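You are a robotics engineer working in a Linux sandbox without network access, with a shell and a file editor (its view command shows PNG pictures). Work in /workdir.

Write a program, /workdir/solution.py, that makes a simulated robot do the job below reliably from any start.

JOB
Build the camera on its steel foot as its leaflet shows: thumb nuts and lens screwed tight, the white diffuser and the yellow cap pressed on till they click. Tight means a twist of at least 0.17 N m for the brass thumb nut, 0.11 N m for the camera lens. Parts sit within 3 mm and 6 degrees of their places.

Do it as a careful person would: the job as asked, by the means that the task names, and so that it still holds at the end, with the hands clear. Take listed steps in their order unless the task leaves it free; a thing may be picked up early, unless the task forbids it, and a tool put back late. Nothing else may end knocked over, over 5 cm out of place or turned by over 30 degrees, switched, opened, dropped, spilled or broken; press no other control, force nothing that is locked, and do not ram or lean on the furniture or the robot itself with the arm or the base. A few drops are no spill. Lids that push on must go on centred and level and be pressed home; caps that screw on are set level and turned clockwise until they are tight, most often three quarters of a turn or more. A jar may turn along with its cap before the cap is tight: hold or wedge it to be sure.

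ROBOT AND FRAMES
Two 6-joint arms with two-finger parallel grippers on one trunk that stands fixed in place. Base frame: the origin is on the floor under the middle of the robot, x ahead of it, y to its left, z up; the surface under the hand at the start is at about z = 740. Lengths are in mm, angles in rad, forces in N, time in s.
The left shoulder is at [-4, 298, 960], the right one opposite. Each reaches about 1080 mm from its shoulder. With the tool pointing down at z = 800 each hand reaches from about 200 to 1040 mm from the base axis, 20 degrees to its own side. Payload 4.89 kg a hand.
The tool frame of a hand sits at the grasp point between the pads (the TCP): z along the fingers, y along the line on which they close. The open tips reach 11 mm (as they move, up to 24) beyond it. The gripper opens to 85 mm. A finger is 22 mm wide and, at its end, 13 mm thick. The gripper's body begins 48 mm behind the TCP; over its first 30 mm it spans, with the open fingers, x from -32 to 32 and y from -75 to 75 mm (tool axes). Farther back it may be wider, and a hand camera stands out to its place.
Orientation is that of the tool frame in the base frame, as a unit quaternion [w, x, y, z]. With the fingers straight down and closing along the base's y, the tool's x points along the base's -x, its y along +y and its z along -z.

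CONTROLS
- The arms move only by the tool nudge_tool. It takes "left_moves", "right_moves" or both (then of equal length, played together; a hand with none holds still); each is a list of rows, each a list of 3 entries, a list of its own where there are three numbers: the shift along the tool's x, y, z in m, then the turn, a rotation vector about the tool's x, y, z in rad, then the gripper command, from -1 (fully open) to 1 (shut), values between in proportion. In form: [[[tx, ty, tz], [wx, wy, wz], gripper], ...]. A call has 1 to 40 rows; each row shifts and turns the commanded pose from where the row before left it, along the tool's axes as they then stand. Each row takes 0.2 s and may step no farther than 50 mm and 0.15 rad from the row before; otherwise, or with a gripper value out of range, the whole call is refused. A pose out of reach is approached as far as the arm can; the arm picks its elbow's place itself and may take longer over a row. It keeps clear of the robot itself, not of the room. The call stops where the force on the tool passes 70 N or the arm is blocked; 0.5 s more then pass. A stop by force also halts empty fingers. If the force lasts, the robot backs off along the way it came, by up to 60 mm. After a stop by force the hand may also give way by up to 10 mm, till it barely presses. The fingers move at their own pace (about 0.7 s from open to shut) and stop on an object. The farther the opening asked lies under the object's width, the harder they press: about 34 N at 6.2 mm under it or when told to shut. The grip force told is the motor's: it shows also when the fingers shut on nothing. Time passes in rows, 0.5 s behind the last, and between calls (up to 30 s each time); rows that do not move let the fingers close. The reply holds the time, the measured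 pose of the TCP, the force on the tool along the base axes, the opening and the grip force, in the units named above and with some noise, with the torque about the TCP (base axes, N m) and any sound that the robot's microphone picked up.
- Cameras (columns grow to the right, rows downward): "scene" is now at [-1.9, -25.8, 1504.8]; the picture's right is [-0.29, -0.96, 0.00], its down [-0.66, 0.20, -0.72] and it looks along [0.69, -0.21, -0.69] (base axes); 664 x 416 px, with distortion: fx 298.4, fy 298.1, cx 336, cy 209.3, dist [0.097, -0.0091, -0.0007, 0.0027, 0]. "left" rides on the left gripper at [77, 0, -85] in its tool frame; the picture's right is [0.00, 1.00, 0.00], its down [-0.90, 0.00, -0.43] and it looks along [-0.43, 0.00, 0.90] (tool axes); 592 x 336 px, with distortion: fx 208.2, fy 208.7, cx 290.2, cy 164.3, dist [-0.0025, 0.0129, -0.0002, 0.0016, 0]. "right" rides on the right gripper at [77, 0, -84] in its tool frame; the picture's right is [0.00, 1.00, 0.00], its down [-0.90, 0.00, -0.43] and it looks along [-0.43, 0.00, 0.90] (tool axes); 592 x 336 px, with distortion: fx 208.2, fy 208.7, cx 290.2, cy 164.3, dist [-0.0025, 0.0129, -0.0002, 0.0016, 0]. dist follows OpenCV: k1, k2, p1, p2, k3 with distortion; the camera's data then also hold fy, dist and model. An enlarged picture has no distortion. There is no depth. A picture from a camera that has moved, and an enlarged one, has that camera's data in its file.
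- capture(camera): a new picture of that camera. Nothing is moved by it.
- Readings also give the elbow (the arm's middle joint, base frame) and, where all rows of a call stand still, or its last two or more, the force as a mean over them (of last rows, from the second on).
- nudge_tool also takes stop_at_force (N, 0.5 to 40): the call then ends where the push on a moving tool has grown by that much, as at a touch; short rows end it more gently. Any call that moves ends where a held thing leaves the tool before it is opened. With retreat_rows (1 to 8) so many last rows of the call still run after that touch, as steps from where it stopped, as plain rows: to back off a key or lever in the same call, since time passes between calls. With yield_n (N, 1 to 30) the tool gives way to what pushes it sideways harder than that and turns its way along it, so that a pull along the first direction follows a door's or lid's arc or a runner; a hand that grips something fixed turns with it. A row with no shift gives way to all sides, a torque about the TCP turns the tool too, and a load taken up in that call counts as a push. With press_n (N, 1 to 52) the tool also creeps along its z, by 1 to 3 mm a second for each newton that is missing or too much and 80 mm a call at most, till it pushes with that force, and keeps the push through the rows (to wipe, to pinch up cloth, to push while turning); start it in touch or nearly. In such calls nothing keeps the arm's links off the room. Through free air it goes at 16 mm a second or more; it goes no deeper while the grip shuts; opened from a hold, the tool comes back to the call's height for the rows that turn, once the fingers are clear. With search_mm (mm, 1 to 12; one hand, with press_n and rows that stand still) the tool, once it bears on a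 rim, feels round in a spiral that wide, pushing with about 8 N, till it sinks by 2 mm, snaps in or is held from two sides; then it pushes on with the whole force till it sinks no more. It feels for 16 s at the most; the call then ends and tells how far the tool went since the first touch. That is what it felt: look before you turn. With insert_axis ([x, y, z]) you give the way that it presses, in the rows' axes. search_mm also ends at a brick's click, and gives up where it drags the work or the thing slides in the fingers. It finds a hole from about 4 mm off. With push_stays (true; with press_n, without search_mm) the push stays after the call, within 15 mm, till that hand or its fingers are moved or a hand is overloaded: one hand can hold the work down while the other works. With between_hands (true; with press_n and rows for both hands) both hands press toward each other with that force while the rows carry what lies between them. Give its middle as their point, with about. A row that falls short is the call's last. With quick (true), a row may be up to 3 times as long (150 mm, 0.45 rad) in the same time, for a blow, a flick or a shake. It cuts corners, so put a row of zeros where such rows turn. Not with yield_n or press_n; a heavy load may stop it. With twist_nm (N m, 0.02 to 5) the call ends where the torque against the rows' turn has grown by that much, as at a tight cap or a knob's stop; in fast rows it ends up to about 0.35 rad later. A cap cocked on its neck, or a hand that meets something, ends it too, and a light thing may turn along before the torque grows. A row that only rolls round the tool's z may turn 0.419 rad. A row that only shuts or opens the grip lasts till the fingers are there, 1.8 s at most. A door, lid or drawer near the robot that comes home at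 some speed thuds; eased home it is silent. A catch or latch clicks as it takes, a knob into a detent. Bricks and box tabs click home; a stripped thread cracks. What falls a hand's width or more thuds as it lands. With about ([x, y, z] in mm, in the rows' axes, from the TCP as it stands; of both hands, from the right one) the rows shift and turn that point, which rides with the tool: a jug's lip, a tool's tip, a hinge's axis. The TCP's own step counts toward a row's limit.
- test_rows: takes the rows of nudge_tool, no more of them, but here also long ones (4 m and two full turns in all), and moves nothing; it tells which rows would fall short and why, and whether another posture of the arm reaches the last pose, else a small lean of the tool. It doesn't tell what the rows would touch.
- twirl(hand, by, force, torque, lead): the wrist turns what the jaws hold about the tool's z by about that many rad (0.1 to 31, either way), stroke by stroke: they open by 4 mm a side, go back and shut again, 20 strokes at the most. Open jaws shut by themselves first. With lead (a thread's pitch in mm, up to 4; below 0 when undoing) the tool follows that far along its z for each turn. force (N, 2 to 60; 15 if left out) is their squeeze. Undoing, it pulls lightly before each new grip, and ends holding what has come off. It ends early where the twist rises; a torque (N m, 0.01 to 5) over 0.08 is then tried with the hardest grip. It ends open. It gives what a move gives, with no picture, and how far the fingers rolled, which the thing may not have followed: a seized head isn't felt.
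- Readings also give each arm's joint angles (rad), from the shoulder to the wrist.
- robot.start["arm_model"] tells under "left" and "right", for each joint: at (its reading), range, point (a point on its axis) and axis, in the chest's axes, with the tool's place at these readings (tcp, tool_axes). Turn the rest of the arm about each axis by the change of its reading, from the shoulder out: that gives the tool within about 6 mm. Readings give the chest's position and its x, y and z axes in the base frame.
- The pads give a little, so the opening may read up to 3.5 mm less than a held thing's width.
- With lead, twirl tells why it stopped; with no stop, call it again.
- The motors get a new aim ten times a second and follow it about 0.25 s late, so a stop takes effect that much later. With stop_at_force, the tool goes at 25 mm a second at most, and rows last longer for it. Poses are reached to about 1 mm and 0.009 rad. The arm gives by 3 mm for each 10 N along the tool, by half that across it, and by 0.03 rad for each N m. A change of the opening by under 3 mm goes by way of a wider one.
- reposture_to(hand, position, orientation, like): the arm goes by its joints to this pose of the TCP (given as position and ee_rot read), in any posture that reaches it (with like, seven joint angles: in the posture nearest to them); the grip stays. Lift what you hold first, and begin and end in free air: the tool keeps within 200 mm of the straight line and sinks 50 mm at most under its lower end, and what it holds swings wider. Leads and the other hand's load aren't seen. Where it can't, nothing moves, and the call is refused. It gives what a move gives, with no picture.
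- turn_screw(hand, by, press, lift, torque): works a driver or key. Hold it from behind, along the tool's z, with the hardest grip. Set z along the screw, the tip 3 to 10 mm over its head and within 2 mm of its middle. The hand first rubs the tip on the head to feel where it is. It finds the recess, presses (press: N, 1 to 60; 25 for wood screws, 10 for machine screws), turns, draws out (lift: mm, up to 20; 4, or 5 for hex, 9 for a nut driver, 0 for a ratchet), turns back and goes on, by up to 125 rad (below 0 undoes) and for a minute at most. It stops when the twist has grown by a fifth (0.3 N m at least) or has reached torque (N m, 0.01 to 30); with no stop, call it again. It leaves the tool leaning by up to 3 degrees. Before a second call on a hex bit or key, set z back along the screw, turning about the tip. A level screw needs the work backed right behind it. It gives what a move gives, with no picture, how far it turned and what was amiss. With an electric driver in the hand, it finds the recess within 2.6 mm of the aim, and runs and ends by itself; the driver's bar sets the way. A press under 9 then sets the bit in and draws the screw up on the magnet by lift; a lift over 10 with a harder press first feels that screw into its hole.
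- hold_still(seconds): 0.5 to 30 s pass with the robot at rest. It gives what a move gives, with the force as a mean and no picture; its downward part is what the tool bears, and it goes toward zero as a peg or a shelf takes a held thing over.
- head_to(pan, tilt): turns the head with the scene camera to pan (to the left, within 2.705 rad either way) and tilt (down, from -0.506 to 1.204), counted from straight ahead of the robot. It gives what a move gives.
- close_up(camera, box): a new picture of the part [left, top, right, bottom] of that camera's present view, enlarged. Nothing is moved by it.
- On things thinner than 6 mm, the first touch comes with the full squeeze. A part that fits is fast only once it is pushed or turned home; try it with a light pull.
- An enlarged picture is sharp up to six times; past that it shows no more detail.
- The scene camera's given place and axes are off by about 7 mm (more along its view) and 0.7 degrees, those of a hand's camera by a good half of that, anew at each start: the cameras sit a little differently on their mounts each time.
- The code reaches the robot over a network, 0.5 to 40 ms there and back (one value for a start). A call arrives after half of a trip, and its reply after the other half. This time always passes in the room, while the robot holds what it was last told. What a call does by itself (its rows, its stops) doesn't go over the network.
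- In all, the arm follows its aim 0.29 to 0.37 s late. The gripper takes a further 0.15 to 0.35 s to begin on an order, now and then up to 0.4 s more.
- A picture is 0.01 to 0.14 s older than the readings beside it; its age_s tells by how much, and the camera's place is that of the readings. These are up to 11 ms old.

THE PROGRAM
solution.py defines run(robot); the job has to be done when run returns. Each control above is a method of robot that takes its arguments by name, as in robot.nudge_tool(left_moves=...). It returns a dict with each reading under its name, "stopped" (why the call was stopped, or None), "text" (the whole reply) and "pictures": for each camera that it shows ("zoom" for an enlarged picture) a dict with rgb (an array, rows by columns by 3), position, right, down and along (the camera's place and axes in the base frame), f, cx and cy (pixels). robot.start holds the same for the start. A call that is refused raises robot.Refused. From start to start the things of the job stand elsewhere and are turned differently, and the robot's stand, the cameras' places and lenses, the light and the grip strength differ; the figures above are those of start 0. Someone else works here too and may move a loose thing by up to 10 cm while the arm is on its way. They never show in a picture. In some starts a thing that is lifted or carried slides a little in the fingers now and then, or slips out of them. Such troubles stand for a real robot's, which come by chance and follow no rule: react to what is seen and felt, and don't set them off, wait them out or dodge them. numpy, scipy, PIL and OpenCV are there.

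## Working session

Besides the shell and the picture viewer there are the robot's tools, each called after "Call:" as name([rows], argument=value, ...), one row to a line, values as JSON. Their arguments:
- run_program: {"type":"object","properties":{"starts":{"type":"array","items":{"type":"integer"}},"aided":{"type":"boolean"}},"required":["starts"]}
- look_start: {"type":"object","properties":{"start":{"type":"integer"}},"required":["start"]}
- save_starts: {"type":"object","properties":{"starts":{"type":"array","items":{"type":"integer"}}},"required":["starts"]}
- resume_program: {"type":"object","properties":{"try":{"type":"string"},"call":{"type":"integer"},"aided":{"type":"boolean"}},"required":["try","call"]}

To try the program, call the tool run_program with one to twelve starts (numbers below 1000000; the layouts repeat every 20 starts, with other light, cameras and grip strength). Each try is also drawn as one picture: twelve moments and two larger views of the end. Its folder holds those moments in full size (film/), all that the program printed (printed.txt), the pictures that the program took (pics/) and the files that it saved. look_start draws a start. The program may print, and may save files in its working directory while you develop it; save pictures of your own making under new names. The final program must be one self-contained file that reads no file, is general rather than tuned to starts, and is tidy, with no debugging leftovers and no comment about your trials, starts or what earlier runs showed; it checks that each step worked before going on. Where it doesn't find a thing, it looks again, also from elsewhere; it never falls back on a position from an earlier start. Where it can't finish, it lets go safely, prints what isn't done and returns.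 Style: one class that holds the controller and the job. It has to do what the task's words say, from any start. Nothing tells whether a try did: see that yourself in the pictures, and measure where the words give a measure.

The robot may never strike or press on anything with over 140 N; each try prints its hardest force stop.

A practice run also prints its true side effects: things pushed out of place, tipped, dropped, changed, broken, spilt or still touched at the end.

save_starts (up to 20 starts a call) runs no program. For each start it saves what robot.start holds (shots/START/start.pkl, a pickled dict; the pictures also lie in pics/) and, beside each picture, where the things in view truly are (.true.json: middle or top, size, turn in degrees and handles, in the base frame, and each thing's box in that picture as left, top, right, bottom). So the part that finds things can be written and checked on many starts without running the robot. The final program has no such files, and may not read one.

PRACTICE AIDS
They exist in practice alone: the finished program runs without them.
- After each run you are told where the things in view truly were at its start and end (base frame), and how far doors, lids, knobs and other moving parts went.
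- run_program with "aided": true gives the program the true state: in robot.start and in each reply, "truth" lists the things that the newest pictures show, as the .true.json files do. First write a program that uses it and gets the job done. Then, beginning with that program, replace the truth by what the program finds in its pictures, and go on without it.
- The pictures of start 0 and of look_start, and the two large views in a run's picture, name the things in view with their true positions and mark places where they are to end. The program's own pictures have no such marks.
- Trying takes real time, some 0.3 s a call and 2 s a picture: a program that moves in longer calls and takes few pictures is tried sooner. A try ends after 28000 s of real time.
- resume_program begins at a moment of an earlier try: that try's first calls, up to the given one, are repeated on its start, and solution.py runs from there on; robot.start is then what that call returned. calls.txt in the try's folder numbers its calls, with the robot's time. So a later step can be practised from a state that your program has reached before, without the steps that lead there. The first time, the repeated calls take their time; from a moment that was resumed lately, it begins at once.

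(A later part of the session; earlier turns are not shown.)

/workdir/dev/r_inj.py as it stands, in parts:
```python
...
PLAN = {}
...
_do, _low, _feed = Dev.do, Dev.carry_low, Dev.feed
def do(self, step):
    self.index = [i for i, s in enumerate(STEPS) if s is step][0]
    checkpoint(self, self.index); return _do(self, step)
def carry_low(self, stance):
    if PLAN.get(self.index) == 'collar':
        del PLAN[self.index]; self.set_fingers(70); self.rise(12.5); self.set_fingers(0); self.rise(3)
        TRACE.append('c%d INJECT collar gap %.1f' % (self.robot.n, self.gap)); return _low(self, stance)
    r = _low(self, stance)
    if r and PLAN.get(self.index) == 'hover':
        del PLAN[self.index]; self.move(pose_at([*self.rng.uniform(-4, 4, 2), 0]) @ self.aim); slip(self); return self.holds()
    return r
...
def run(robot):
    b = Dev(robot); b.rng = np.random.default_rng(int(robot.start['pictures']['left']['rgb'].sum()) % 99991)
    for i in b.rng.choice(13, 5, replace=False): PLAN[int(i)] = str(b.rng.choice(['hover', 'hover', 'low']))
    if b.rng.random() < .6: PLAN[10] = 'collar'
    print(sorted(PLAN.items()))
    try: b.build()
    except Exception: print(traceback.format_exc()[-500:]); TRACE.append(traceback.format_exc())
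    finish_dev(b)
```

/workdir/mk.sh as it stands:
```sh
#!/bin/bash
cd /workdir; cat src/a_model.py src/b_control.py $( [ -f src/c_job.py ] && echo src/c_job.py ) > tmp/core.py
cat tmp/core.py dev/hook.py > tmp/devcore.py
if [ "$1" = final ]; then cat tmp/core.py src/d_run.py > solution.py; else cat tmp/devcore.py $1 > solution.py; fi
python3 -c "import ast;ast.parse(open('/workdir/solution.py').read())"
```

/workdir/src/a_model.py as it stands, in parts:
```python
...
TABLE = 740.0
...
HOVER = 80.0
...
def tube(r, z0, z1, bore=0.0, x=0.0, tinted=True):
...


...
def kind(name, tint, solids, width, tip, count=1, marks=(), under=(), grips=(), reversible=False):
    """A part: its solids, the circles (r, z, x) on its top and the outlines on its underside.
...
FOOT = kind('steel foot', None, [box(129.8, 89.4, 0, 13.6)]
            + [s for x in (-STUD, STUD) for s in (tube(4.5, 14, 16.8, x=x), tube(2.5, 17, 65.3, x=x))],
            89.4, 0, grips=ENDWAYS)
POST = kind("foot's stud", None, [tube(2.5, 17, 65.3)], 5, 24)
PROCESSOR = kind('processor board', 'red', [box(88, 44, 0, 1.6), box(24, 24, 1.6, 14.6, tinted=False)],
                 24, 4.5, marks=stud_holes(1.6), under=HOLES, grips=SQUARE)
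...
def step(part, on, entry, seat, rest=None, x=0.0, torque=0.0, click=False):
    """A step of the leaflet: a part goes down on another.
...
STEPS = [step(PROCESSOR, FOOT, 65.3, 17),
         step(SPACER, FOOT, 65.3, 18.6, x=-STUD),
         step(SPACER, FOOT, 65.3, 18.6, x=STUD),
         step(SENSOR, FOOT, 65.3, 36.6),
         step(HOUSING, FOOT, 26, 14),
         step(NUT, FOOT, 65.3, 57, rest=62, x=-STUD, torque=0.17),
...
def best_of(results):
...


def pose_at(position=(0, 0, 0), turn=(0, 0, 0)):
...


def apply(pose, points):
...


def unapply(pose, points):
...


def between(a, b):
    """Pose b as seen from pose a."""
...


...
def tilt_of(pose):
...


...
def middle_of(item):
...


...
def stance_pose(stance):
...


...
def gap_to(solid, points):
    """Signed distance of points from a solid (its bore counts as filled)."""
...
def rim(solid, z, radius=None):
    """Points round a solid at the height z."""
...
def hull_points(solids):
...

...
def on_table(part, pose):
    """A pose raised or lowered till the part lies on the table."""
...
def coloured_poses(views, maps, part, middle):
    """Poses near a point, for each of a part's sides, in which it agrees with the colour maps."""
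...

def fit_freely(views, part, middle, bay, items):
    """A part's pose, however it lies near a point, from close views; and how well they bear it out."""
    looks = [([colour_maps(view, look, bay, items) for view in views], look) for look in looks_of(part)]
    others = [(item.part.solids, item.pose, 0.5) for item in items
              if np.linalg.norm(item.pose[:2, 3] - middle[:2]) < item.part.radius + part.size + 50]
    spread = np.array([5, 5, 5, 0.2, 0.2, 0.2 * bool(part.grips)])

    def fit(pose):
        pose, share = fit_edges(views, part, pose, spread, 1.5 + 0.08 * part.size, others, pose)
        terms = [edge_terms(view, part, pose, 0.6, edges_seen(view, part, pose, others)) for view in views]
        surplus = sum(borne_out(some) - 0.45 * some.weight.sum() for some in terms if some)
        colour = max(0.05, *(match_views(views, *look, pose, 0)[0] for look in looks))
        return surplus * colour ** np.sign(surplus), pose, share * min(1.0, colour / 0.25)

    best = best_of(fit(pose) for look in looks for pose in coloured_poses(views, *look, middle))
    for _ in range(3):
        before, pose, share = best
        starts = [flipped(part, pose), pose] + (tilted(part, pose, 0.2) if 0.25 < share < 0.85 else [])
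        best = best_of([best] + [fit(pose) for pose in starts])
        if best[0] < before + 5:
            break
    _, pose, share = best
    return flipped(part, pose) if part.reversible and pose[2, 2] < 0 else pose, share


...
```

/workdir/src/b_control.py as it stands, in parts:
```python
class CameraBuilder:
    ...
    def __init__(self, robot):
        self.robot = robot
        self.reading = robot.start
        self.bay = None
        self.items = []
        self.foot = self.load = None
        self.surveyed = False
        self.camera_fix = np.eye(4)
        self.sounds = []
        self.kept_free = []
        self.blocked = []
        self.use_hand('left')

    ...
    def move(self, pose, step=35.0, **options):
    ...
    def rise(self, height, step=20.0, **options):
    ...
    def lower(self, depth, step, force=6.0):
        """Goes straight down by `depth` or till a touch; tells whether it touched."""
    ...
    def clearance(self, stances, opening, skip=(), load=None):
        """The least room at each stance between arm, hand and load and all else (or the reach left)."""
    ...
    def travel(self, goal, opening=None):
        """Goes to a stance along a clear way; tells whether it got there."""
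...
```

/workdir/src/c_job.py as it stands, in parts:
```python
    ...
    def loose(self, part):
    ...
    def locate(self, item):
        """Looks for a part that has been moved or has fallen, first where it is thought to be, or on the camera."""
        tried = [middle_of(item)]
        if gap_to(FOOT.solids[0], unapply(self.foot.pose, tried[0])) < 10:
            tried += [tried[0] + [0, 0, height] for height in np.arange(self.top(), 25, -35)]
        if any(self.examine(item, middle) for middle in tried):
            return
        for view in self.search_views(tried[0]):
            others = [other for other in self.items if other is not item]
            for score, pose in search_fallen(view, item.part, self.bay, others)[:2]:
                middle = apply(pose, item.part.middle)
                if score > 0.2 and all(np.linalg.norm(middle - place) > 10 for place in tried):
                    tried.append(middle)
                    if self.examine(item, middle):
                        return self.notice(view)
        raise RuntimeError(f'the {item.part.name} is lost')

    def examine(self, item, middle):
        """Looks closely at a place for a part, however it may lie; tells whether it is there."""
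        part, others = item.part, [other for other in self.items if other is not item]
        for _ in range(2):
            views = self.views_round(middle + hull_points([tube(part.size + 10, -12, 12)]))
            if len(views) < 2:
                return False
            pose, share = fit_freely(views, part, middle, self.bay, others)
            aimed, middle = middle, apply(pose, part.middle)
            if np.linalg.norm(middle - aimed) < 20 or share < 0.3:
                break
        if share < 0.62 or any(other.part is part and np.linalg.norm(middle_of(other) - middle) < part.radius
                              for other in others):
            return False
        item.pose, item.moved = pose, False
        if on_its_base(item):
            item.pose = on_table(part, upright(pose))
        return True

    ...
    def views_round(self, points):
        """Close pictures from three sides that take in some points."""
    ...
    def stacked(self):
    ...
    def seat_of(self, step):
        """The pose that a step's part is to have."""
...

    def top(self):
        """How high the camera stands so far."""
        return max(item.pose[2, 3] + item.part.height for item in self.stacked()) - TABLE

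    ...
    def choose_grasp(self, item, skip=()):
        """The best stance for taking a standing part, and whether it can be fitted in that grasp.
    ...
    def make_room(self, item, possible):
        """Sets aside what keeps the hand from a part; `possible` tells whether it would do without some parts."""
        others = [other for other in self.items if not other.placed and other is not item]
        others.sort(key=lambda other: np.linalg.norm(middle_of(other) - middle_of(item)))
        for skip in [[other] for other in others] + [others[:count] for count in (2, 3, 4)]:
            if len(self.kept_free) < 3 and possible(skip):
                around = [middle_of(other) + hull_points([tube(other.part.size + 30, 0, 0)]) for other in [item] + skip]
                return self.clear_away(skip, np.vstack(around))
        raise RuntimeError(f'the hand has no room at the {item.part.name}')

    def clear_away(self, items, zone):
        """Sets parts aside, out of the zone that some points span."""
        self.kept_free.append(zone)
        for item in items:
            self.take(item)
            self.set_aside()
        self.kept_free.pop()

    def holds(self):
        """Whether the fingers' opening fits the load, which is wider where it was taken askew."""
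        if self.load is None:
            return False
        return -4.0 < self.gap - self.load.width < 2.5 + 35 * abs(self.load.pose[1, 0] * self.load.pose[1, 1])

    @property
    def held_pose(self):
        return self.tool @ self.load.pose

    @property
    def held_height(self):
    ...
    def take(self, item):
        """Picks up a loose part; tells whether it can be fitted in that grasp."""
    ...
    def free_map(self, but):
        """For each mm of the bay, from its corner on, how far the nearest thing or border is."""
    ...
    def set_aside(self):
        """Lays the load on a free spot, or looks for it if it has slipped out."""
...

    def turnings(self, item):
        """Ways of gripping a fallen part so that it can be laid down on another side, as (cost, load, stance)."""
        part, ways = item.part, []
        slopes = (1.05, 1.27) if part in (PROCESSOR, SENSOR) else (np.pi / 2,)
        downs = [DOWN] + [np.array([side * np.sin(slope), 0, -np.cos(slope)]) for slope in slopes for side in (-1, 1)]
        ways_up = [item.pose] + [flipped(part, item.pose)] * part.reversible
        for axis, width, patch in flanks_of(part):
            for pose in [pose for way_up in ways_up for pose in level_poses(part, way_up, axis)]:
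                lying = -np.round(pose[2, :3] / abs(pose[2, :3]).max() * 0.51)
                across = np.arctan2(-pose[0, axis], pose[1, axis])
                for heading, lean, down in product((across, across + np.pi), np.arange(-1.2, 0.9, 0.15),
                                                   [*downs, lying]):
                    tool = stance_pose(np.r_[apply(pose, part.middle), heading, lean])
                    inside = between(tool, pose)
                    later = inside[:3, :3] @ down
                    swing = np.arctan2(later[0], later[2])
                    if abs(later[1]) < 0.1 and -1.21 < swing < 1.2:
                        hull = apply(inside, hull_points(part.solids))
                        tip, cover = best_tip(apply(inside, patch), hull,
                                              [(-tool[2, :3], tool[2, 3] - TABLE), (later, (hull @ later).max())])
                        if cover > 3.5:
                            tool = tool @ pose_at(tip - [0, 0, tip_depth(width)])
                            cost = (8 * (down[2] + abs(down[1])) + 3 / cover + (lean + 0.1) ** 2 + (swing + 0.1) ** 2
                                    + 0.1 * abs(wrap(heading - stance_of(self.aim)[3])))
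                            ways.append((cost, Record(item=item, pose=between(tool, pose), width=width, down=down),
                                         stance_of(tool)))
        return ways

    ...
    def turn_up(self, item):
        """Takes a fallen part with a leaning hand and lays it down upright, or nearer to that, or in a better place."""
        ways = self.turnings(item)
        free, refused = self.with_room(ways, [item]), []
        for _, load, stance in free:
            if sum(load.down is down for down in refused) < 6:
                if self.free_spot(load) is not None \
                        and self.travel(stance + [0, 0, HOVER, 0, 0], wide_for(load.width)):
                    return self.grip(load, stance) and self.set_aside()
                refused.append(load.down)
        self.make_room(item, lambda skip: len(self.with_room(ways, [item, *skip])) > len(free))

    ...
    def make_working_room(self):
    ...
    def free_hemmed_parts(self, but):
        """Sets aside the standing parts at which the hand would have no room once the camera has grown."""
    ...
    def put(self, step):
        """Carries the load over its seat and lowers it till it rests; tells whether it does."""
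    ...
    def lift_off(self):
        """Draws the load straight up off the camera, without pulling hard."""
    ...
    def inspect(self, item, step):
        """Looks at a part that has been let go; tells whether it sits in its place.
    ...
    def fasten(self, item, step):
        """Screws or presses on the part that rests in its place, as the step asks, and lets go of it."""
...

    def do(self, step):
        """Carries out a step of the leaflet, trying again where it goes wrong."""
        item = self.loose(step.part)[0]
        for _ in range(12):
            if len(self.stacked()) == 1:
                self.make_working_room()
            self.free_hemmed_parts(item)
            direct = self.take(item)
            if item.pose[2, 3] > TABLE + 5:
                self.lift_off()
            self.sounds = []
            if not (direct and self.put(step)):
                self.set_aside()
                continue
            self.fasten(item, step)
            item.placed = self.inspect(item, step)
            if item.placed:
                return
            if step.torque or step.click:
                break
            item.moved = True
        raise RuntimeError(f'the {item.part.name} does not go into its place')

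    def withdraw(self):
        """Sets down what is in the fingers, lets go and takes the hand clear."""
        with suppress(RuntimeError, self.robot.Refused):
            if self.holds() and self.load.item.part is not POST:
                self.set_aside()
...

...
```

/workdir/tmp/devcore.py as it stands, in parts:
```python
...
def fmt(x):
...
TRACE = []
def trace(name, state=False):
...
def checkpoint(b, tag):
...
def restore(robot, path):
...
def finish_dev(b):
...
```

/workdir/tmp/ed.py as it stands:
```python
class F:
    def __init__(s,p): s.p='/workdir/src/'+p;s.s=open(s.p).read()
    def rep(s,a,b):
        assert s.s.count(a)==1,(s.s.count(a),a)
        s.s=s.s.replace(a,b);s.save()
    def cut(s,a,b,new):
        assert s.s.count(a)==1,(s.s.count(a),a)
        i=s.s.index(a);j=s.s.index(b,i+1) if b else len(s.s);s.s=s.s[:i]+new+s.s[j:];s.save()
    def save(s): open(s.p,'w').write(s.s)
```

Call:
run_program(starts=[135,126,127,129,130,133], aided=true)

```text
start 135: the program ran to its end; ended at 1458 s after 576 calls; force stops 0; side effects: none; picture: runs/026_start135/film.png
truly, at the start (base frame, mm): camera foot middle [828.0, -198.0, 773.0], turned 139.0 degrees; processor board middle [821.0, 1.0, 748.0], turned -133.0 degrees; brass spacer middle [747.0, -101.0, 749.0], turned -146.0 degrees; brass spacer middle [808.0, -433.0, 749.0], turned 146.0 degrees; sensor board middle [617.0, -341.0, 747.0], turned -111.0 degrees; camera housing middle [733.0, -482.0, 764.0], turned -4.0 degrees; colour filter middle [690.0, -150.0, 747.0], turned -58.0 degrees; focus ring middle [937.0, -241.0, 746.0], turned -45.0 degrees; light ring middle [1065.0, -249.0, 750.0], turned -135.0 degrees; brass thumb nut middle [688.0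, -262.0, 747.0], turned -166.0 degrees; brass thumb nut middle [969.0, -89.0, 747.0], turned -107.0 degrees; camera lens middle [934.0, -141.0, 772.0], turned 176.0 degrees; diffuser ring middle [906.0, -318.0, 744.0], turned -128.0 degrees; dust cap middle [764.0, -285.0, 746.0], turned -127.0 degrees; blue lead middle [493.0, -439.0, 743.0]; blue plug middle [575.0, -497.0, 746.0], turned -135.0 degrees
truly, at the end (base frame, mm): camera foot middle [828.0, -197.0, 773.0], turned 138.0 degrees; processor board middle [827.0, -197.0, 765.0], turned 137.0 degrees; brass spacer middle [855.0, -222.0, 768.0], turned -148.0 degrees; brass spacer middle [800.0, -172.0, 768.0], turned 114.0 degrees; sensor board middle [827.0, -198.0, 784.0], turned -42.0 degrees; camera housing middle [828.0, -198.0, 778.0], turned -42.0 degrees; colour filter middle [827.0, -198.0, 804.0], turned -78.0 degrees; light ring middle [828.0, -197.0, 843.0], turned 153.0 degrees; brass thumb nut middle [800.0, -172.0, 804.0], turned 125.0 degrees; brass thumb nut middle [855.0, -222.0, 804.0], turned 168.0 degrees; camera lens middle [828.0, -198.0, 830.0], turned -170.0 degrees; diffuser ring middle [828.0, -197.0, 852.0], turned -131.0 degrees; dust cap middle [828.0, -198.0, 863.0], turned -130.0 degrees; camera leaflet middle [1020.0, -495.0, 873.0], turned -135.0 degrees; blue plug middle [575.0, -497.0, 746.0], turned -135.0 degrees
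[(4, 'hover'), (5, 'hover'), (7, 'hover'), (9, 'hover'), (10, 'collar'), (11, 'low')]
The housing slipped out of the fingers.
The thumb nut slipped out of the fingers.
The colour filter slipped out of the fingers.
The focus ring slipped out of the fingers.
The camera is built.

start 126: the program ran to its end; ended at 916 s after 335 calls; force stops 0; side effects: none; picture: runs/026_start126/film.png
truly, at the start (base frame, mm): camera foot middle [574.0, 502.0, 773.0], turned -94.0 degrees; processor board middle [645.0, 687.0, 748.0], turned 178.0 degrees; brass spacer middle [555.0, 268.0, 749.0], turned -102.0 degrees; brass spacer middle [587.0, 335.0, 749.0], turned -125.0 degrees; sensor board middle [810.0, 659.0, 747.0], turned -59.0 degrees; camera housing middle [688.0, 407.0, 764.0], turned -92.0 degrees; colour filter middle [705.0, 228.0, 747.0], turned -174.0 degrees; focus ring middle [548.0, 641.0, 746.0], turned -70.0 degrees; light ring middle [710.0, 590.0, 750.0], turned -57.0 degrees; brass thumb nut middle [584.0, 385.0, 747.0], turned 65.0 degrees; brass thumb nut middle [508.0, 358.0, 747.0], turned -83.0 degrees; camera lens middle [825.0, 573.0, 772.0], turned -178.0 degrees; diffuser ring middle [789.0, 397.0, 744.0], turned 0.0 degrees; dust cap middle [503.0, 260.0, 746.0], turned 39.0 degrees; red lead middle [559.0, 58.0, 743.0]; blue lead middle [560.0, 138.0, 743.0]
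truly, at the end (base frame, mm): camera foot middle [573.0, 501.0, 773.0], turned -94.0 degrees; processor board middle [573.0, 502.0, 765.0], turned -94.0 degrees; brass spacer middle [577.0, 538.0, 768.0], turned -90.0 degrees; brass spacer middle [570.0, 465.0, 768.0], turned -109.0 degrees; sensor board middle [573.0, 501.0, 784.0], turned -94.0 degrees; camera housing middle [574.0, 501.0, 778.0], turned -94.0 degrees; colour filter middle [575.0, 500.0, 807.0], turned 136.0 degrees; focus ring middle [548.0, 641.0, 746.0], turned -70.0 degrees; light ring middle [710.0, 590.0, 750.0], turned -57.0 degrees; brass thumb nut middle [570.0, 464.0, 804.0], turned -7.0 degrees; brass thumb nut middle [576.0, 538.0, 804.0], turned -71.0 degrees; camera lens middle [825.0, 573.0, 772.0], turned -178.0 degrees; diffuser ring middle [789.0, 397.0, 744.0], turned 0.0 degrees; dust cap middle [503.0, 260.0, 746.0], turned 39.0 degrees; camera leaflet middle [972.0, 485.0, 873.0], turned -90.0 degrees; blue plug middle [658.0, 155.0, 746.0], turned -90.0 degrees
[(1, 'low'), (5, 'low'), (7, 'hover'), (9, 'hover'), (11, 'low')]
The spacer slipped out of the fingers.
The colour filter slipped out of the fingers.
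Stopped: the hand has no room at the colour filter. Not fitted: colour filter, lens, focus ring, light ring, diffuser, dust cap.

start 127: the program ran to its end; ended at 463 s after 238 calls; force stops 0; side effects: none; picture: runs/026_start127/film.png
truly, at the start (base frame, mm): camera foot middle [750.0, -237.0, 773.0], turned 43.0 degrees; processor board middle [967.0, -281.0, 748.0], turned 20.0 degrees; brass spacer middle [721.0, -434.0, 749.0], turned 37.0 degrees; brass spacer middle [853.0, -292.0, 749.0], turned 78.0 degrees; sensor board middle [939.0, -187.0, 747.0], turned -137.0 degrees; camera housing middle [851.0, -412.0, 764.0], turned -27.0 degrees; colour filter middle [804.0, -74.0, 747.0], turned -179.0 degrees; focus ring middle [906.0, -10.0, 746.0], turned 53.0 degrees; light ring middle [681.0, -376.0, 750.0], turned -70.0 degrees; brass thumb nut middle [1072.0, -197.0, 747.0], turned -60.0 degrees; brass thumb nut middle [857.0, -146.0, 747.0], turned -41.0 degrees; camera lens middle [743.0, -105.0, 772.0], turned 159.0 degrees; diffuser ring middle [659.0, -167.0, 744.0], turned -175.0 degrees; dust cap middle [925.0, -110.0, 746.0], turned 124.0 degrees; blue plug middle [610.0, -461.0, 746.0], turned -135.0 degrees; blue plug middle [586.0, -486.0, 746.0], turned -135.0 degrees
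truly, at the end (base frame, mm): camera foot middle [750.0, -237.0, 773.0], turned 43.0 degrees; processor board middle [750.0, -237.0, 765.0], turned 43.0 degrees; brass spacer middle [777.0, -212.0, 768.0], turned -39.0 degrees; brass spacer middle [723.0, -263.0, 768.0], turned 81.0 degrees; sensor board middle [730.0, -216.0, 764.0], turned -138.0 degrees; camera housing middle [851.0, -412.0, 764.0], turned -27.0 degrees; colour filter middle [804.0, -74.0, 747.0], turned -179.0 degrees; focus ring middle [906.0, -10.0, 746.0], turned 53.0 degrees; light ring middle [681.0, -376.0, 750.0], turned -70.0 degrees; brass thumb nut middle [1072.0, -197.0, 747.0], turned -60.0 degrees; brass thumb nut middle [857.0, -146.0, 747.0], turned -41.0 degrees; camera lens middle [743.0, -105.0, 772.0], turned 159.0 degrees; diffuser ring middle [659.0, -167.0, 744.0], turned -175.0 degrees; dust cap middle [925.0, -110.0, 746.0], turned 124.0 degrees; blue plug middle [610.0, -461.0, 746.0], turned -135.0 degrees; blue lead middle [529.0, -404.0, 743.0]
[(2, 'hover'), (3, 'hover'), (5, 'hover'), (8, 'hover'), (10, 'collar')]
The spacer slipped out of the fingers.
The spacer slipped out of the fingers.
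The sensor board slipped out of the fingers.
Stopped: the hand has no room at the sensor board. Not fitted: sensor board, housing, thumb nut, thumb nut, colour filter, lens, focus ring, light ring, diffuser, dust cap.

start 129: the program ran to its end; ended at 202 s after 91 calls; force stops 0; side effects: none; picture: runs/026_start129/film.png
truly, at the start (base frame, mm): camera foot middle [568.0, 351.0, 773.0], turned 163.0 degrees; processor board middle [545.0, 562.0, 748.0], turned 109.0 degrees; brass spacer middle [723.0, 216.0, 749.0], turned -29.0 degrees; brass spacer middle [743.0, 361.0, 749.0], turned 125.0 degrees; sensor board middle [622.0, 515.0, 747.0], turned -89.0 degrees; camera housing middle [540.0, 138.0, 764.0], turned 13.0 degrees; colour filter middle [830.0, 264.0, 747.0], turned 39.0 degrees; focus ring middle [829.0, 554.0, 746.0], turned 150.0 degrees; light ring middle [702.0, 157.0, 750.0], turned 85.0 degrees; brass thumb nut middle [564.0, 479.0, 747.0], turned 114.0 degrees; brass thumb nut middle [827.0, 485.0, 747.0], turned -19.0 degrees; camera lens middle [764.0, 543.0, 772.0], turned -179.0 degrees; diffuser ring middle [799.0, 408.0, 744.0], turned -176.0 degrees; dust cap middle [782.0, 166.0, 746.0], turned -35.0 degrees; blue lead middle [560.0, 38.0, 743.0]; red lead middle [559.0, -42.0, 743.0]
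truly, at the end (base frame, mm): camera foot middle [568.0, 351.0, 773.0], turned 163.0 degrees; processor board middle [568.0, 350.0, 765.0], turned 163.0 degrees; brass spacer middle [723.0, 216.0, 749.0], turned -29.0 degrees; brass spacer middle [603.0, 340.0, 768.0], turned 159.0 degrees; sensor board middle [622.0, 515.0, 747.0], turned -89.0 degrees; camera housing middle [540.0, 138.0, 764.0], turned 13.0 degrees; colour filter middle [830.0, 264.0, 747.0], turned 39.0 degrees; focus ring middle [829.0, 554.0, 746.0], turned 150.0 degrees; light ring middle [702.0, 157.0, 750.0], turned 85.0 degrees; brass thumb nut middle [564.0, 479.0, 747.0], turned 114.0 degrees; brass thumb nut middle [827.0, 485.0, 747.0], turned -19.0 degrees; camera lens middle [764.0, 543.0, 772.0], turned -179.0 degrees; diffuser ring middle [799.0, 408.0, 744.0], turned -176.0 degrees; dust cap middle [782.0, 166.0, 746.0], turned -35.0 degrees; blue plug middle [658.0, 55.0, 746.0], turned -90.0 degrees; blue lead middle [560.0, 38.0, 743.0]
[(1, 'low'), (4, 'low'), (5, 'low'), (6, 'hover'), (9, 'hover'), (10, 'collar')]
The spacer slipped out of the fingers.
Stopped: the hand has no room at the spacer. Not fitted: spacer, spacer, sensor board, housing, thumb nut, thumb nut, colour filter, lens, focus ring, light ring, diffuser, dust cap.

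start 130: the program ran to its end; ended at 1580 s after 660 calls; force stops 0; side effects: none; picture: runs/026_start130/film.png
truly, at the start (base frame, mm): camera foot middle [754.0, -157.0, 773.0], turned 118.0 degrees; processor board middle [961.0, -149.0, 748.0], turned -138.0 degrees; brass spacer middle [632.0, -296.0, 749.0], turned 161.0 degrees; brass spacer middle [535.0, -379.0, 749.0], turned 154.0 degrees; sensor board middle [749.0, -374.0, 747.0], turned -49.0 degrees; camera housing middle [729.0, -518.0, 764.0], turned 107.0 degrees; colour filter middle [863.0, -399.0, 747.0], turned 102.0 degrees; focus ring middle [867.0, 3.0, 746.0], turned 118.0 degrees; light ring middle [1025.0, -246.0, 750.0], turned -174.0 degrees; brass thumb nut middle [968.0, -337.0, 747.0], turned 115.0 degrees; brass thumb nut middle [600.0, -262.0, 747.0], turned 146.0 degrees; camera lens middle [862.0, -106.0, 772.0], turned -31.0 degrees; diffuser ring middle [907.0, -278.0, 744.0], turned 46.0 degrees; dust cap middle [800.0, -309.0, 746.0], turned -157.0 degrees; blue plug middle [550.0, -521.0, 746.0], turned -135.0 degrees; blue plug middle [575.0, -497.0, 746.0], turned -135.0 degrees
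truly, at the end (base frame, mm): camera foot middle [754.0, -157.0, 773.0], turned 117.0 degrees; processor board middle [755.0, -157.0, 765.0], turned -63.0 degrees; brass spacer middle [771.0, -189.0, 768.0], turned -85.0 degrees; brass spacer middle [737.0, -124.0, 768.0], turned 163.0 degrees; sensor board middle [754.0, -157.0, 784.0], turned -62.0 degrees; camera housing middle [754.0, -157.0, 778.0], turned 118.0 degrees; colour filter middle [755.0, -158.0, 804.0], turned 78.0 degrees; focus ring middle [754.0, -157.0, 827.0], turned 164.0 degrees; light ring middle [754.0, -157.0, 843.0], turned -176.0 degrees; brass thumb nut middle [737.0, -124.0, 804.0], turned 12.0 degrees; brass thumb nut middle [771.0, -190.0, 804.0], turned 112.0 degrees; camera lens middle [754.0, -157.0, 830.0], turned -27.0 degrees; diffuser ring middle [754.0, -157.0, 852.0], turned 43.0 degrees; dust cap middle [754.0, -157.0, 863.0], turned -160.0 degrees; blue plug middle [575.0, -497.0, 746.0], turned -135.0 degrees; blue lead middle [493.0, -439.0, 743.0]
[(0, 'low'), (1, 'hover'), (3, 'low'), (4, 'hover'), (6, 'low')]
The processor board slipped out of the fingers.
The spacer slipped out of the fingers.
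The sensor board slipped out of the fingers.
The housing slipped out of the fingers.
The camera is built.

start 133: the program ran to its end; ended at 561 s after 257 calls; force stops 0; side effects: none; picture: runs/026_start133/film.png
truly, at the start (base frame, mm): camera foot middle [586.0, 392.0, 773.0], turned -87.0 degrees; processor board middle [683.0, 593.0, 748.0], turned 3.0 degrees; brass spacer middle [667.0, 535.0, 749.0], turned -100.0 degrees; brass spacer middle [821.0, 312.0, 749.0], turned 141.0 degrees; sensor board middle [720.0, 339.0, 747.0], turned -59.0 degrees; camera housing middle [723.0, 169.0, 764.0], turned -87.0 degrees; colour filter middle [622.0, 163.0, 747.0], turned -86.0 degrees; focus ring middle [881.0, 564.0, 746.0], turned 177.0 degrees; light ring middle [793.0, 543.0, 750.0], turned -84.0 degrees; brass thumb nut middle [506.0, 512.0, 747.0], turned -35.0 degrees; brass thumb nut middle [719.0, 507.0, 747.0], turned 162.0 degrees; camera lens middle [618.0, 514.0, 772.0], turned -3.0 degrees; diffuser ring middle [841.0, 417.0, 744.0], turned -45.0 degrees; dust cap middle [611.0, 284.0, 746.0], turned 116.0 degrees; blue lead middle [610.0, 38.0, 743.0]; red lead middle [609.0, -42.0, 743.0]
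truly, at the end (base frame, mm): camera foot middle [586.0, 392.0, 773.0], turned -87.0 degrees; processor board middle [586.0, 392.0, 765.0], turned -86.0 degrees; brass spacer middle [589.0, 355.0, 768.0], turned -153.0 degrees; brass spacer middle [821.0, 312.0, 749.0], turned 141.0 degrees; sensor board middle [720.0, 339.0, 747.0], turned -59.0 degrees; camera housing middle [723.0, 169.0, 764.0], turned -87.0 degrees; colour filter middle [622.0, 163.0, 747.0], turned -86.0 degrees; focus ring middle [881.0, 564.0, 746.0], turned 177.0 degrees; light ring middle [793.0, 543.0, 750.0], turned -84.0 degrees; brass thumb nut middle [506.0, 512.0, 747.0], turned -35.0 degrees; brass thumb nut middle [719.0, 507.0, 747.0], turned 162.0 degrees; camera lens middle [618.0, 514.0, 772.0], turned -3.0 degrees; diffuser ring middle [841.0, 417.0, 744.0], turned -45.0 degrees; dust cap middle [611.0, 284.0, 746.0], turned 116.0 degrees; blue plug middle [708.0, 55.0, 746.0], turned -90.0 degrees; blue lead middle [610.0, 38.0, 743.0]
[(1, 'low'), (3, 'hover'), (4, 'low'), (5, 'hover'), (6, 'hover'), (10, 'collar')]
The spacer slipped out of the fingers.
Stopped: the spacer is lost. Not fitted: spacer, spacer, sensor board, housing, thumb nut, thumb nut, colour filter, lens, focus ring, light ring, diffuser, dust cap.
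```

```bash
cd /workdir; for s in 126 127 129 133; do echo "--- $s"; tac runs/026_start$s/trace.txt | sed '/INJECT/q' | tac | grep -E "INJECT|free|examine|make_room|turn_up|catches|grip" | cut -c1-135 | head -9; done; echo; for s in 135 130; do echo "--- $s"; grep -E "INJECT|free|catches" runs/026_start$s/trace.txt | cut -c1-100; done
```

```text
--- 126
c318 INJECT gap 0.0 TRUE colour filter
c319 catches() -> False F[0.2, 0.7, -0.4] gap 0.0 held [572.05 502.88  84.7 ]
   free [v78,v79,v80] [574.5  502.55 804.91] tilt 41 share 0.61
   free [v81,v82,v83] [574.43 500.18 806.63] tilt 39 share 0.97
c333 examine(colour filter@<572.1 502.9 740.0>,[572.06 502.89 747.62]) -> True
--- 127
c221 INJECT gap 0.2 TRUE sensor board
c222 catches() -> False F[0.0, -0.1, 0.0] gap 0.2 held [ 750.86 -234.88   80.7 ]
   free [v55,v56,v57] [ 728.15 -213.4   774.31] tilt 15 share 0.86
   free [v58,v59,v60] [ 730.27 -215.52  763.77] tilt 164 share 0.95
c236 examine(sensor board@<750.9 -234.9 740.1>,[ 750.89 -234.9   746.51]) -> True
--- 129
c80 INJECT gap 0.0 TRUE spacer
c81 catches() -> False F[0.8, -0.6, 0.0] gap 0.0 held [603.44 340.01  63.5 ]
   free [v26,v27,v28] [603.94 339.17 763.45] tilt 6 share 0.98
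c89 examine(spacer@<603.4 340.0 740.0>,[603.42 339.98 749.03]) -> True
--- 133
c103 INJECT gap 0.2 TRUE spacer
c104 catches() -> False F[0.0, -0.2, -0.1] gap 0.2 held [587.71 354.87  62.9 ]
   free [v29,v30,v31] [588.7  354.65 769.14] tilt 1 share 0.78
   free [v32,v33,v34] [588.7  355.32 777.77] tilt 15 share 0.53
c118 examine(spacer@<587.7 354.9 740.0>,[587.72 354.82 749.03]) -> False
   free [v35,v36,v37] [588.36 354.86 785.24] tilt 2 share 0.52
   free [v38,v39,v40] [589.71 352.25 774.08] tilt 89 share 0.53
c130 examine(spacer@<587.7 354.9 740.0>,[587.72 354.82 814.33]) -> False
   free [v41,v42,v43] [589.52 351.79 774.15] tilt 83 share 0.50

--- 135
c147 INJECT gap 0.1 TRUE housing
c148 catches() -> False F[0.5, 0.4, -0.7] gap 0.1 held [ 827.29 -194.85   79.8 ]
   free [v42,v43,v44] [ 828.15 -197.89  778.39] tilt 0 share 0.96
c195 INJECT gap 0.0 TRUE thumb nut
c196 catches() -> False F[0.0, 0.5, -1.4] gap 0.0 held [ 799.   -171.78   80.  ]
   free [v53,v54,v55] [ 800.56 -173.05  809.14] tilt 2 share 0.95
   free [v56,v57,v58] [ 800.43 -172.84  809.05] tilt 1 share 0.93
c334 INJECT gap 0.0 TRUE colour filter
c335 catches() -> False F[-0.5, 1.0, -0.5] gap 0.0 held [ 826.01 -196.07   85.3 ]
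   free [v78,v79,v80] [ 828.68 -198.32  807.62] tilt 24 share 0.62
   free [v81,v82,v83] [ 828.6  -198.37  806.63] tilt 42 share 0.93
c431 INJECT gap 0.0 TRUE focus ring
c432 catches() -> False F[0.4, 1.0, -0.5] gap 0.0 held [ 826.99 -199.08  136.4 ]
   free [v98,v99,v100] [ 837.24 -224.81  746.  ] tilt 0 share 0.00
   free [v101,v102,v103] [ 826.65 -198.93  862.06] tilt 17 share 0.91
c496 INJECT collar gap 39.0
c497 catches() -> True F[0.0, -0.3, -1.0] gap 39.0 held [ 875.64 -392.59   -2.92]
   free [v112,v113,v114] [ 861.65 -378.26  749.55] tilt 0 share 0.81
c547 INJECT gap 57.5 TRUE diffuser
--- 130
c54 INJECT gap 0.4 TRUE processor board
c55 catches() -> False F[-0.6, -0.5, 0.8] gap 0.4 held [ 754.28 -156.59   63.3 ]
   free [v20,v21,v22] [ 754.46 -156.62  765.05] tilt 0 share 0.99
c103 INJECT gap 0.0 TRUE spacer
c104 catches() -> False F[0.1, -1.1, -0.3] gap 0.0 held [ 776.29 -189.     79.3 ]
   free [v31,v32,v33] [ 751.6  -181.24  724.14] tilt 0 share 0.00
   free [v34,v35,v36] [ 768.27 -177.38  749.  ] tilt 0 share 0.00
   free [v37,v38,v39] [ 775.21 -173.39  749.  ] tilt 0 share 0.00
   free [v41,v42,v43] [ 906.58 -131.19  746.13] tilt 90 share 0.93
   free [v44,v45,v46] [ 678.42 -279.28  746.29] tilt 90 share 0.95
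   free [v61,v62,v63] [ 771.68 -441.95  737.47] tilt 130 share 0.31
   free [v64,v65,v66] [ 788.6  -461.13  747.04] tilt 0 share 0.97
c271 INJECT gap 0.0 TRUE sensor board
c272 catches() -> False F[-0.7, 0.2, -0.3] gap 0.0 held [ 754.5  -156.08   64.31]
   free [v73,v74,v75] [ 754.36 -157.23  783.86] tilt 0 share 0.88
   free [v76,v77,v78] [ 754.5  -156.96  784.3 ] tilt 1 share 0.97
c351 INJECT gap 0.0 TRUE housing
c352 catches() -> False F[0.2, 1.4, 0.1] gap 0.0 held [ 753.72 -155.87   79.2 ]
   free [v94,v95,v96] [ 754.68 -156.52  778.54] tilt 0 share 0.97
c466 INJECT gap 25.1 TRUE thumb nut
```

```bash
cd /workdir/tmp && export OMP_NUM_THREADS=1 OPENBLAS_NUM_THREADS=1 && grep -cE "." p2.txt; grep -E "FAIL|Error" p2.txt | cut -c1-200; python3 - <<'E'
from ed import F
a=F('a_model.py')
a.rep('''PROCESSOR = kind(''','''SPOT = kind('spot to touch', None, [tube(1, 0, 0)], 0, 0)
PROCESSOR = kind(''')
a.rep('''def fit_freely(views, part, middle, bay, items):
    """A part's pose, however it lies near a point, from close views; and how well they bear it out."""
''','''def fit_freely(views, part, middle, bay, items, hints):
    """A part's pose, however it lies near a point, from close views; and how well they bear it out.

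    `hints` are poses that are worth a try.
    """
''')
a.rep('''    best = best_of(fit(pose) for look in looks for pose in coloured_poses(views, *look, middle))
''','''    starts = [pose for look in looks for pose in coloured_poses(views, *look, middle)]
    starts += [pose for pose in hints if np.linalg.norm(apply(pose, part.middle) - middle) < 45]
    best = best_of(fit(pose) for pose in starts)
''')
b=F('b_control.py')
b.rep("self.foot = self.load = None","self.foot = self.load = self.step = None")
c=F('c_job.py')
c.rep('''        for _ in range(2):
            views = self.views_round(middle +''','''        hints = [self.rest_of(self.step)] if self.step.part is part else []
        for _ in range(2):
            views = self.views_round(middle +''')
c.rep('''            pose, share = fit_freely(views, part, middle, self.bay, others)
            aimed, middle = middle, apply(pose, part.middle)
''','''            pose, share = fit_freely(views, part, middle, self.bay, others, hints)
            aimed, middle, hints = middle, apply(pose, part.middle), hints + [pose]
''')
c.rep('''    def top(self):''','''    def rest_of(self, step):
        """The pose in which a step's part comes to rest before it is fastened."""
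        return pose_at([0, 0, step.rest - step.seat]) @ self.seat_of(step)

    def over_foot(self, point, margin):
        return gap_to(FOOT.solids[0], unapply(self.foot.pose, np.r_[point[:2], TABLE])) < margin

    def top(self):''')
c.rep("if gap_to(FOOT.solids[0], unapply(self.foot.pose, tried[0])) < 10:","if self.over_foot(tried[0], 10):")
c.rep('''                return self.clear_away(skip, np.vstack(around))
        raise RuntimeError(f'the hand has no room at the {item.part.name}')
''','''                return self.clear_away(skip, np.vstack(around))
        if item.part is POST or not self.drag_out(item):
            raise RuntimeError(f'the hand has no room at the {item.part.name}')

    def drag_out(self, item):
        """Draws a part into the open with the shut fingertips on its top; tells whether they get there."""
        part, middle = item.part, middle_of(item)
        top = apply(item.pose, hull_points(part.solids))[:, 2].max()
        stance, _ = self.choose_grasp(Record(part=SPOT, pose=pose_at([*middle[:2], top])), [item])
        if stance is None or not self.travel(stance + [0, 0, 15, 0, 0], 0):
            return False
        load = Record(item=item, pose=between(stance_pose(stance), pose_at([0, 0, 4]) @ item.pose))
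        ways = np.pad(rim(tube(70, 0, 0), 0), ((0, 0), (0, 2)))
        rooms = [self.clearance(stance + share * ways, 0, load=load) for share in (0.1, 0.25, 0.5, 0.75, 1)]
        free = self.free_map(item)(middle + ways[None, :, :3])[0]
        shift = pose_at(ways[np.argmax(np.minimum(rooms, 8).sum(0) + np.minimum(free, part.size + 25)), :3])
        self.lower(self.aim[2, 3] - TABLE, 1.0, 3)
        self.move(shift @ self.aim, 2, press_n=4, insert_axis=(-self.aim[2, :3]).tolist(), stop_at_force=12)
        self.rise(HOVER, 10)
        item.pose, item.moved = on_table(part, shift @ item.pose), True
        return True
''')
c.rep('''    def turnings(self, item):
        """Ways of gripping a fallen part so that it can be laid down on another side, as (cost, load, stance)."""
''','''    def turnings(self, item, floor):
        """Ways of gripping a fallen part so that it can be laid down on another side, as (cost, load, stance).

        The fingers stay over the level `floor`.
        """
''')
c.rep("tool[2, 3] - TABLE), (later","tool[2, 3] - floor), (later")
c.rep('''        ways = self.turnings(item)
''','''        floors, heights = [TABLE], apply(item.pose, hull_points(item.part.solids))[:, 2]
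        if self.over_foot(middle_of(item), item.part.size):
            floors += list(np.linspace(heights.min(), heights.max(), 8)[1:-1])
        ways = [way for floor in floors for way in self.turnings(item, floor)]
''')
c.cut('''    def do(self, step):''','''    def withdraw''','''    def fell_into_place(self, item, step):
        """Whether a part that needs no fastening has slipped out of the fingers onto its seat."""
        off = middle_of(item) - apply(self.seat_of(step), item.part.middle)
        return not (step.torque or step.click) and np.linalg.norm(off) < 6 and tilt_of(item.pose) < 0.15

    def do(self, step):
        """Carries out a step of the leaflet, trying again where it goes wrong."""
        self.step, item = step, self.loose(step.part)[0]
        for _ in range(12):
            if len(self.stacked()) == 1:
                self.make_working_room()
            self.free_hemmed_parts(item)
            direct = self.take(item)
            if item.pose[2, 3] > TABLE + 5:
                self.lift_off()
            self.sounds = []
            if direct and self.put(step):
                self.fasten(item, step)
            else:
                self.set_aside()
                if not self.fell_into_place(item, step):
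                    continue
            item.placed = self.inspect(item, step)
            if item.placed:
                return
            if step.torque or step.click:
                break
            item.moved = True
        raise RuntimeError(f'the {item.part.name} does not go into its place')

''')
E
cd ..; cat > dev/r_res.py <<'E'
"""practice only: goes on after a drop, from the step's checkpoint"""
import glob
trace('drag_out', True); trace('catches', True)
def run(robot):
    path = sorted(glob.glob('/workdir/runs/%s' % RUN))[-1]
    b, tag = restore(robot, path)
    b.reading = robot.start; b.aim = b.tool; b.opening = b.gap; b.load = None; b.step = step = STEPS[tag]
    last = pickle.load(open(path + '/log.pkl', 'rb'))[-1]
    for i, (k, pose, placed) in zip(b.items, last['items']): i.pose = pose
    item = b.loose(step.part)[0]; item.moved = True
    item.pose = pose_at([*b.seat_of(step)[:2, 3], TABLE])
    try:
        b.locate(item)
        if b.fell_into_place(item, step): item.placed = b.inspect(item, step)
        if not item.placed: b.do(step)
        print('done', fmt(item))
    except Exception: print(traceback.format_exc()[-500:]); TRACE.append(traceback.format_exc())
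    b.withdraw(); finish_dev(b)
E
(echo "RUN='026_start127'"; cat dev/r_res.py) > tmp/r.py; ./mk.sh tmp/r.py; tail -3 runs/026_start127/calls.txt runs/026_start126/calls.txt runs/026_start133/calls.txt
```

```text
172tail: option used in invalid context -- 3
```

Call:
resume_program(try="026_start127", call=236, aided=true)

```text
start 127: the program ran to its end; ended at 582 s after 54 calls; force stops 0; side effects: none; picture: runs/027_start127/film.png
truly, at the start (base frame, mm): camera foot middle [750.0, -237.0, 773.0], turned 43.0 degrees; processor board middle [967.0, -281.0, 748.0], turned 20.0 degrees; brass spacer middle [721.0, -434.0, 749.0], turned 37.0 degrees; brass spacer middle [853.0, -292.0, 749.0], turned 78.0 degrees; sensor board middle [939.0, -187.0, 747.0], turned -137.0 degrees; camera housing middle [851.0, -412.0, 764.0], turned -27.0 degrees; colour filter middle [804.0, -74.0, 747.0], turned -179.0 degrees; focus ring middle [906.0, -10.0, 746.0], turned 53.0 degrees; light ring middle [681.0, -376.0, 750.0], turned -70.0 degrees; brass thumb nut middle [1072.0, -197.0, 747.0], turned -60.0 degrees; brass thumb nut middle [857.0, -146.0, 747.0], turned -41.0 degrees; camera lens middle [743.0, -105.0, 772.0], turned 159.0 degrees; diffuser ring middle [659.0, -167.0, 744.0], turned -175.0 degrees; dust cap middle [925.0, -110.0, 746.0], turned 124.0 degrees; blue plug middle [610.0, -461.0, 746.0], turned -135.0 degrees; blue plug middle [586.0, -486.0, 746.0], turned -135.0 degrees
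truly, at the end (base frame, mm): camera foot middle [815.0, -291.0, 773.0], turned 16.0 degrees; processor board middle [815.0, -291.0, 765.0], turned 16.0 degrees; brass spacer middle [721.0, -370.0, 746.0], turned -4.0 degrees; brass spacer middle [779.0, -301.0, 768.0], turned 93.0 degrees; sensor board middle [746.0, -228.0, 747.0], turned -152.0 degrees; camera housing middle [851.0, -412.0, 764.0], turned -27.0 degrees; colour filter middle [804.0, -74.0, 747.0], turned -179.0 degrees; focus ring middle [906.0, -10.0, 746.0], turned 53.0 degrees; light ring middle [680.0, -376.0, 750.0], turned -70.0 degrees; brass thumb nut middle [1072.0, -197.0, 747.0], turned -60.0 degrees; brass thumb nut middle [857.0, -146.0, 747.0], turned -41.0 degrees; camera lens middle [743.0, -105.0, 772.0], turned 159.0 degrees; diffuser ring middle [659.0, -167.0, 744.0], turned -175.0 degrees; dust cap middle [925.0, -110.0, 746.0], turned 124.0 degrees; blue plug middle [610.0, -461.0, 746.0], turned -135.0 degrees; blue lead middle [529.0, -404.0, 743.0]
Traceback (most recent call last):
  File "solution.py", line 2196, in run
    b.locate(item)
    ~~~~~~~~^^^^^^
  File "solution.py", line 2144, in g
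    r = f(self, *a, **k)
  File "solution.py", line 1368, in locate
    raise RuntimeError(f'the {item.part.name} is lost')
RuntimeError: the sensor board is lost
```

```bash
cd /workdir; head -12 runs/027_start127/trace.txt | cut -c1-170; python3 - <<'E'
import pickle,numpy as np
calls=pickle.load(open('runs/027_start127/calls.pkl','rb'))
for n,name,k,r in calls[:14]:
    print(n,name,len(k.get('right_moves',[])),r.get('right_position'),r.get('right_opening'),r.get('right_force'),r.get('heard'),str(r.get('stopped'))[:70])
calls=pickle.load(open('runs/026_start127/calls.pkl','rb'))
for n,name,k,r in calls[-5:]:
    print(n,name,len(k.get('right_moves',[])),r.get('right_position'),r.get('right_opening'))
E
tail -n 3 runs/026_start127/calls.txt; head -n 3 runs/027_start127/calls.txt;  grep -n "^23[5-9]" runs/027_start127/calls.txt
```

```text
   free [v0,v1,v2] [ 745.71 -228.37  748.05] tilt 0 share 0.05
c213 examine(sensor board@<750.1 -236.7 740.0>,[ 750.07 -236.69  746.4 ]) -> False
   free [v3,v4,v5] [ 745.61 -227.75  747.67] tilt 0 share 0.00
c219 examine(sensor board@<750.1 -236.7 740.0>,[ 750.07 -236.69  811.7 ]) -> False
   free [v6,v7,v8] [ 744.89 -229.33  748.4 ] tilt 2 share 0.08
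c225 examine(sensor board@<750.1 -236.7 740.0>,[ 750.07 -236.69  776.7 ]) -> False
   free [v11,v12,v13] [ 746.52 -226.36  748.51] tilt 2 share 0.07
c235 examine(sensor board@<750.1 -236.7 740.0>,[ 746.43 -227.35  746.4 ]) -> False
Traceback (most recent call last):
  File "solution.py", line 2196, in run
    b.locate(item)
    ~~~~~~~~^^^^^^
208 nudge_tool 2 [750.9, -234.9, 821.1] 32.5 [0.4, 0.3, -0.5] None None
209 close_up 0 None None None None None
210 nudge_tool 8 [750.5, -236.5, 818.5] 32.5 [0.5, -0.4, -0.3] None None
211 close_up 0 None None None None None
212 nudge_tool 27 [749.5, -235.5, 820.2] 32.5 [0.0, -0.7, -0.7] None None
213 close_up 0 None None None None None
214 nudge_tool 2 [750.0, -235.8, 884.1] 32.5 [1.3, 0.4, 0.3] None None
215 close_up 0 None None None None None
216 nudge_tool 17 [749.8, -238.5, 883.4] 32.5 [0.4, 1.4, -0.1] None None
217 close_up 0 None None None None None
218 nudge_tool 14 [750.7, -236.5, 882.8] 32.5 [-0.4, -0.1, -0.1] None None
219 close_up 0 None None None None None
220 nudge_tool 1 [750.8, -236.2, 849.3] 32.5 [-0.4, -0.5, 0.9] None None
221 close_up 0 None None None None None
234 close_up 0 None None
235 nudge_tool 14 [728.4, -213.4, 846.6] 32.7
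236 close_up 0 None None
237 nudge_tool 1 [728.4, -213.4, 846.6] 42.0
238 nudge_tool 6 [726.4, -211.2, 960.1] 42.0
236 448.1 s close_up
237 457.6 s nudge_tool
238 462.8 s nudge_tool
1 2.3 s nudge_tool
2 6.8 s nudge_tool
3 6.8 s close_up
235:235 464.0 s nudge_tool
236:236 464.0 s close_up
237:237 465.2 s nudge_tool
238:238 465.2 s close_up
239:239 467.5 s nudge_tool
```

```bash
cd /workdir; python3 - <<'E'
import pickle,sys
sys.path[:0]=['tmp']
L=pickle.load(open('runs/027_start127/log.pkl','rb'))
print([(t['name'],t['centre']) for t in L[0]['truth'] if 'foot' in t['name'] or 'spacer' in t['name']])
E
paste <(awk '{print $1,$2,$4}' runs/026_start127/calls.txt) <(awk '{print $2}' runs/027_start127/calls.txt) | awk '{d=$4-$2; if (d-p>0.5||p-d>0.5) print; p=d}' | head -8
```

```text
[('camera foot', [815.0, -291.0, 773.0]), ('brass spacer', [721.0, -370.0, 746.0]), ('brass spacer', [779.0, -301.0, 768.0])]
6 12.3 nudge_tool	13.2
10 17.3 nudge_tool	19.2
97 186.0 nudge_tool	187.1
122 236.0 nudge_tool	236.3
123 239.1 nudge_tool	244.9
160 314.5 nudge_tool	325.2
178 357.6 nudge_tool	373.3
237 457.6 nudge_tool	465.2
```

```bash
cd /workdir && python3 - <<'E'
s=open('dev/r_inj.py').read()
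s=s.replace("""    checkpoint(self, self.index); return _do(self, step)""","""    checkpoint(self, self.index)
    if PLAN.get(self.index) == 'drag':
        self.step = step; self.drag_out(self.loose(step.part)[0])
    return _do(self, step)""")
s=s.replace("""    if r and PLAN.get(self.index) == 'hover':
        del PLAN[self.index]; self.move(pose_at([*self.rng.uniform(-4, 4, 2), 0]) @ self.aim)""","""    if r and PLAN.get(self.index) in ('hover', 'beside'):
        off = 4 if PLAN.pop(self.index) == 'hover' else 25; self.move(pose_at([*self.rng.uniform(-off, off, 2), 0]) @ self.aim)""")
s=s.replace("trace('catches', True)","trace('catches', True); trace('drag_out', True); trace('fell_into_place')")
s=s.replace("""b.rng.choice(13, 5, replace=False): PLAN[int(i)] = str(b.rng.choice(['hover', 'hover', 'low']))
    if b.rng.random() < .6""","""b.rng.choice([0, 1, 2, 3, 4, 5, 6, 7, 9, 10, 11, 12], 5, replace=False): PLAN[int(i)] = str(b.rng.choice(['hover', 'hover', 'low', 'beside', 'beside', 'drag']))
    if b.rng.random() < .2""")
s=s.replace("    print(sorted(PLAN.items()))","    print(' '.join('%d:%s' % p for p in sorted(PLAN.items())))")
open('dev/r_inj.py','w').write(s)
E
./mk.sh dev/r_inj.py; wc -l tmp/p2.txt; grep -E "FAIL|Error" tmp/p2.txt | cut -c1-200
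```

```text
199 tmp/p2.txt
```

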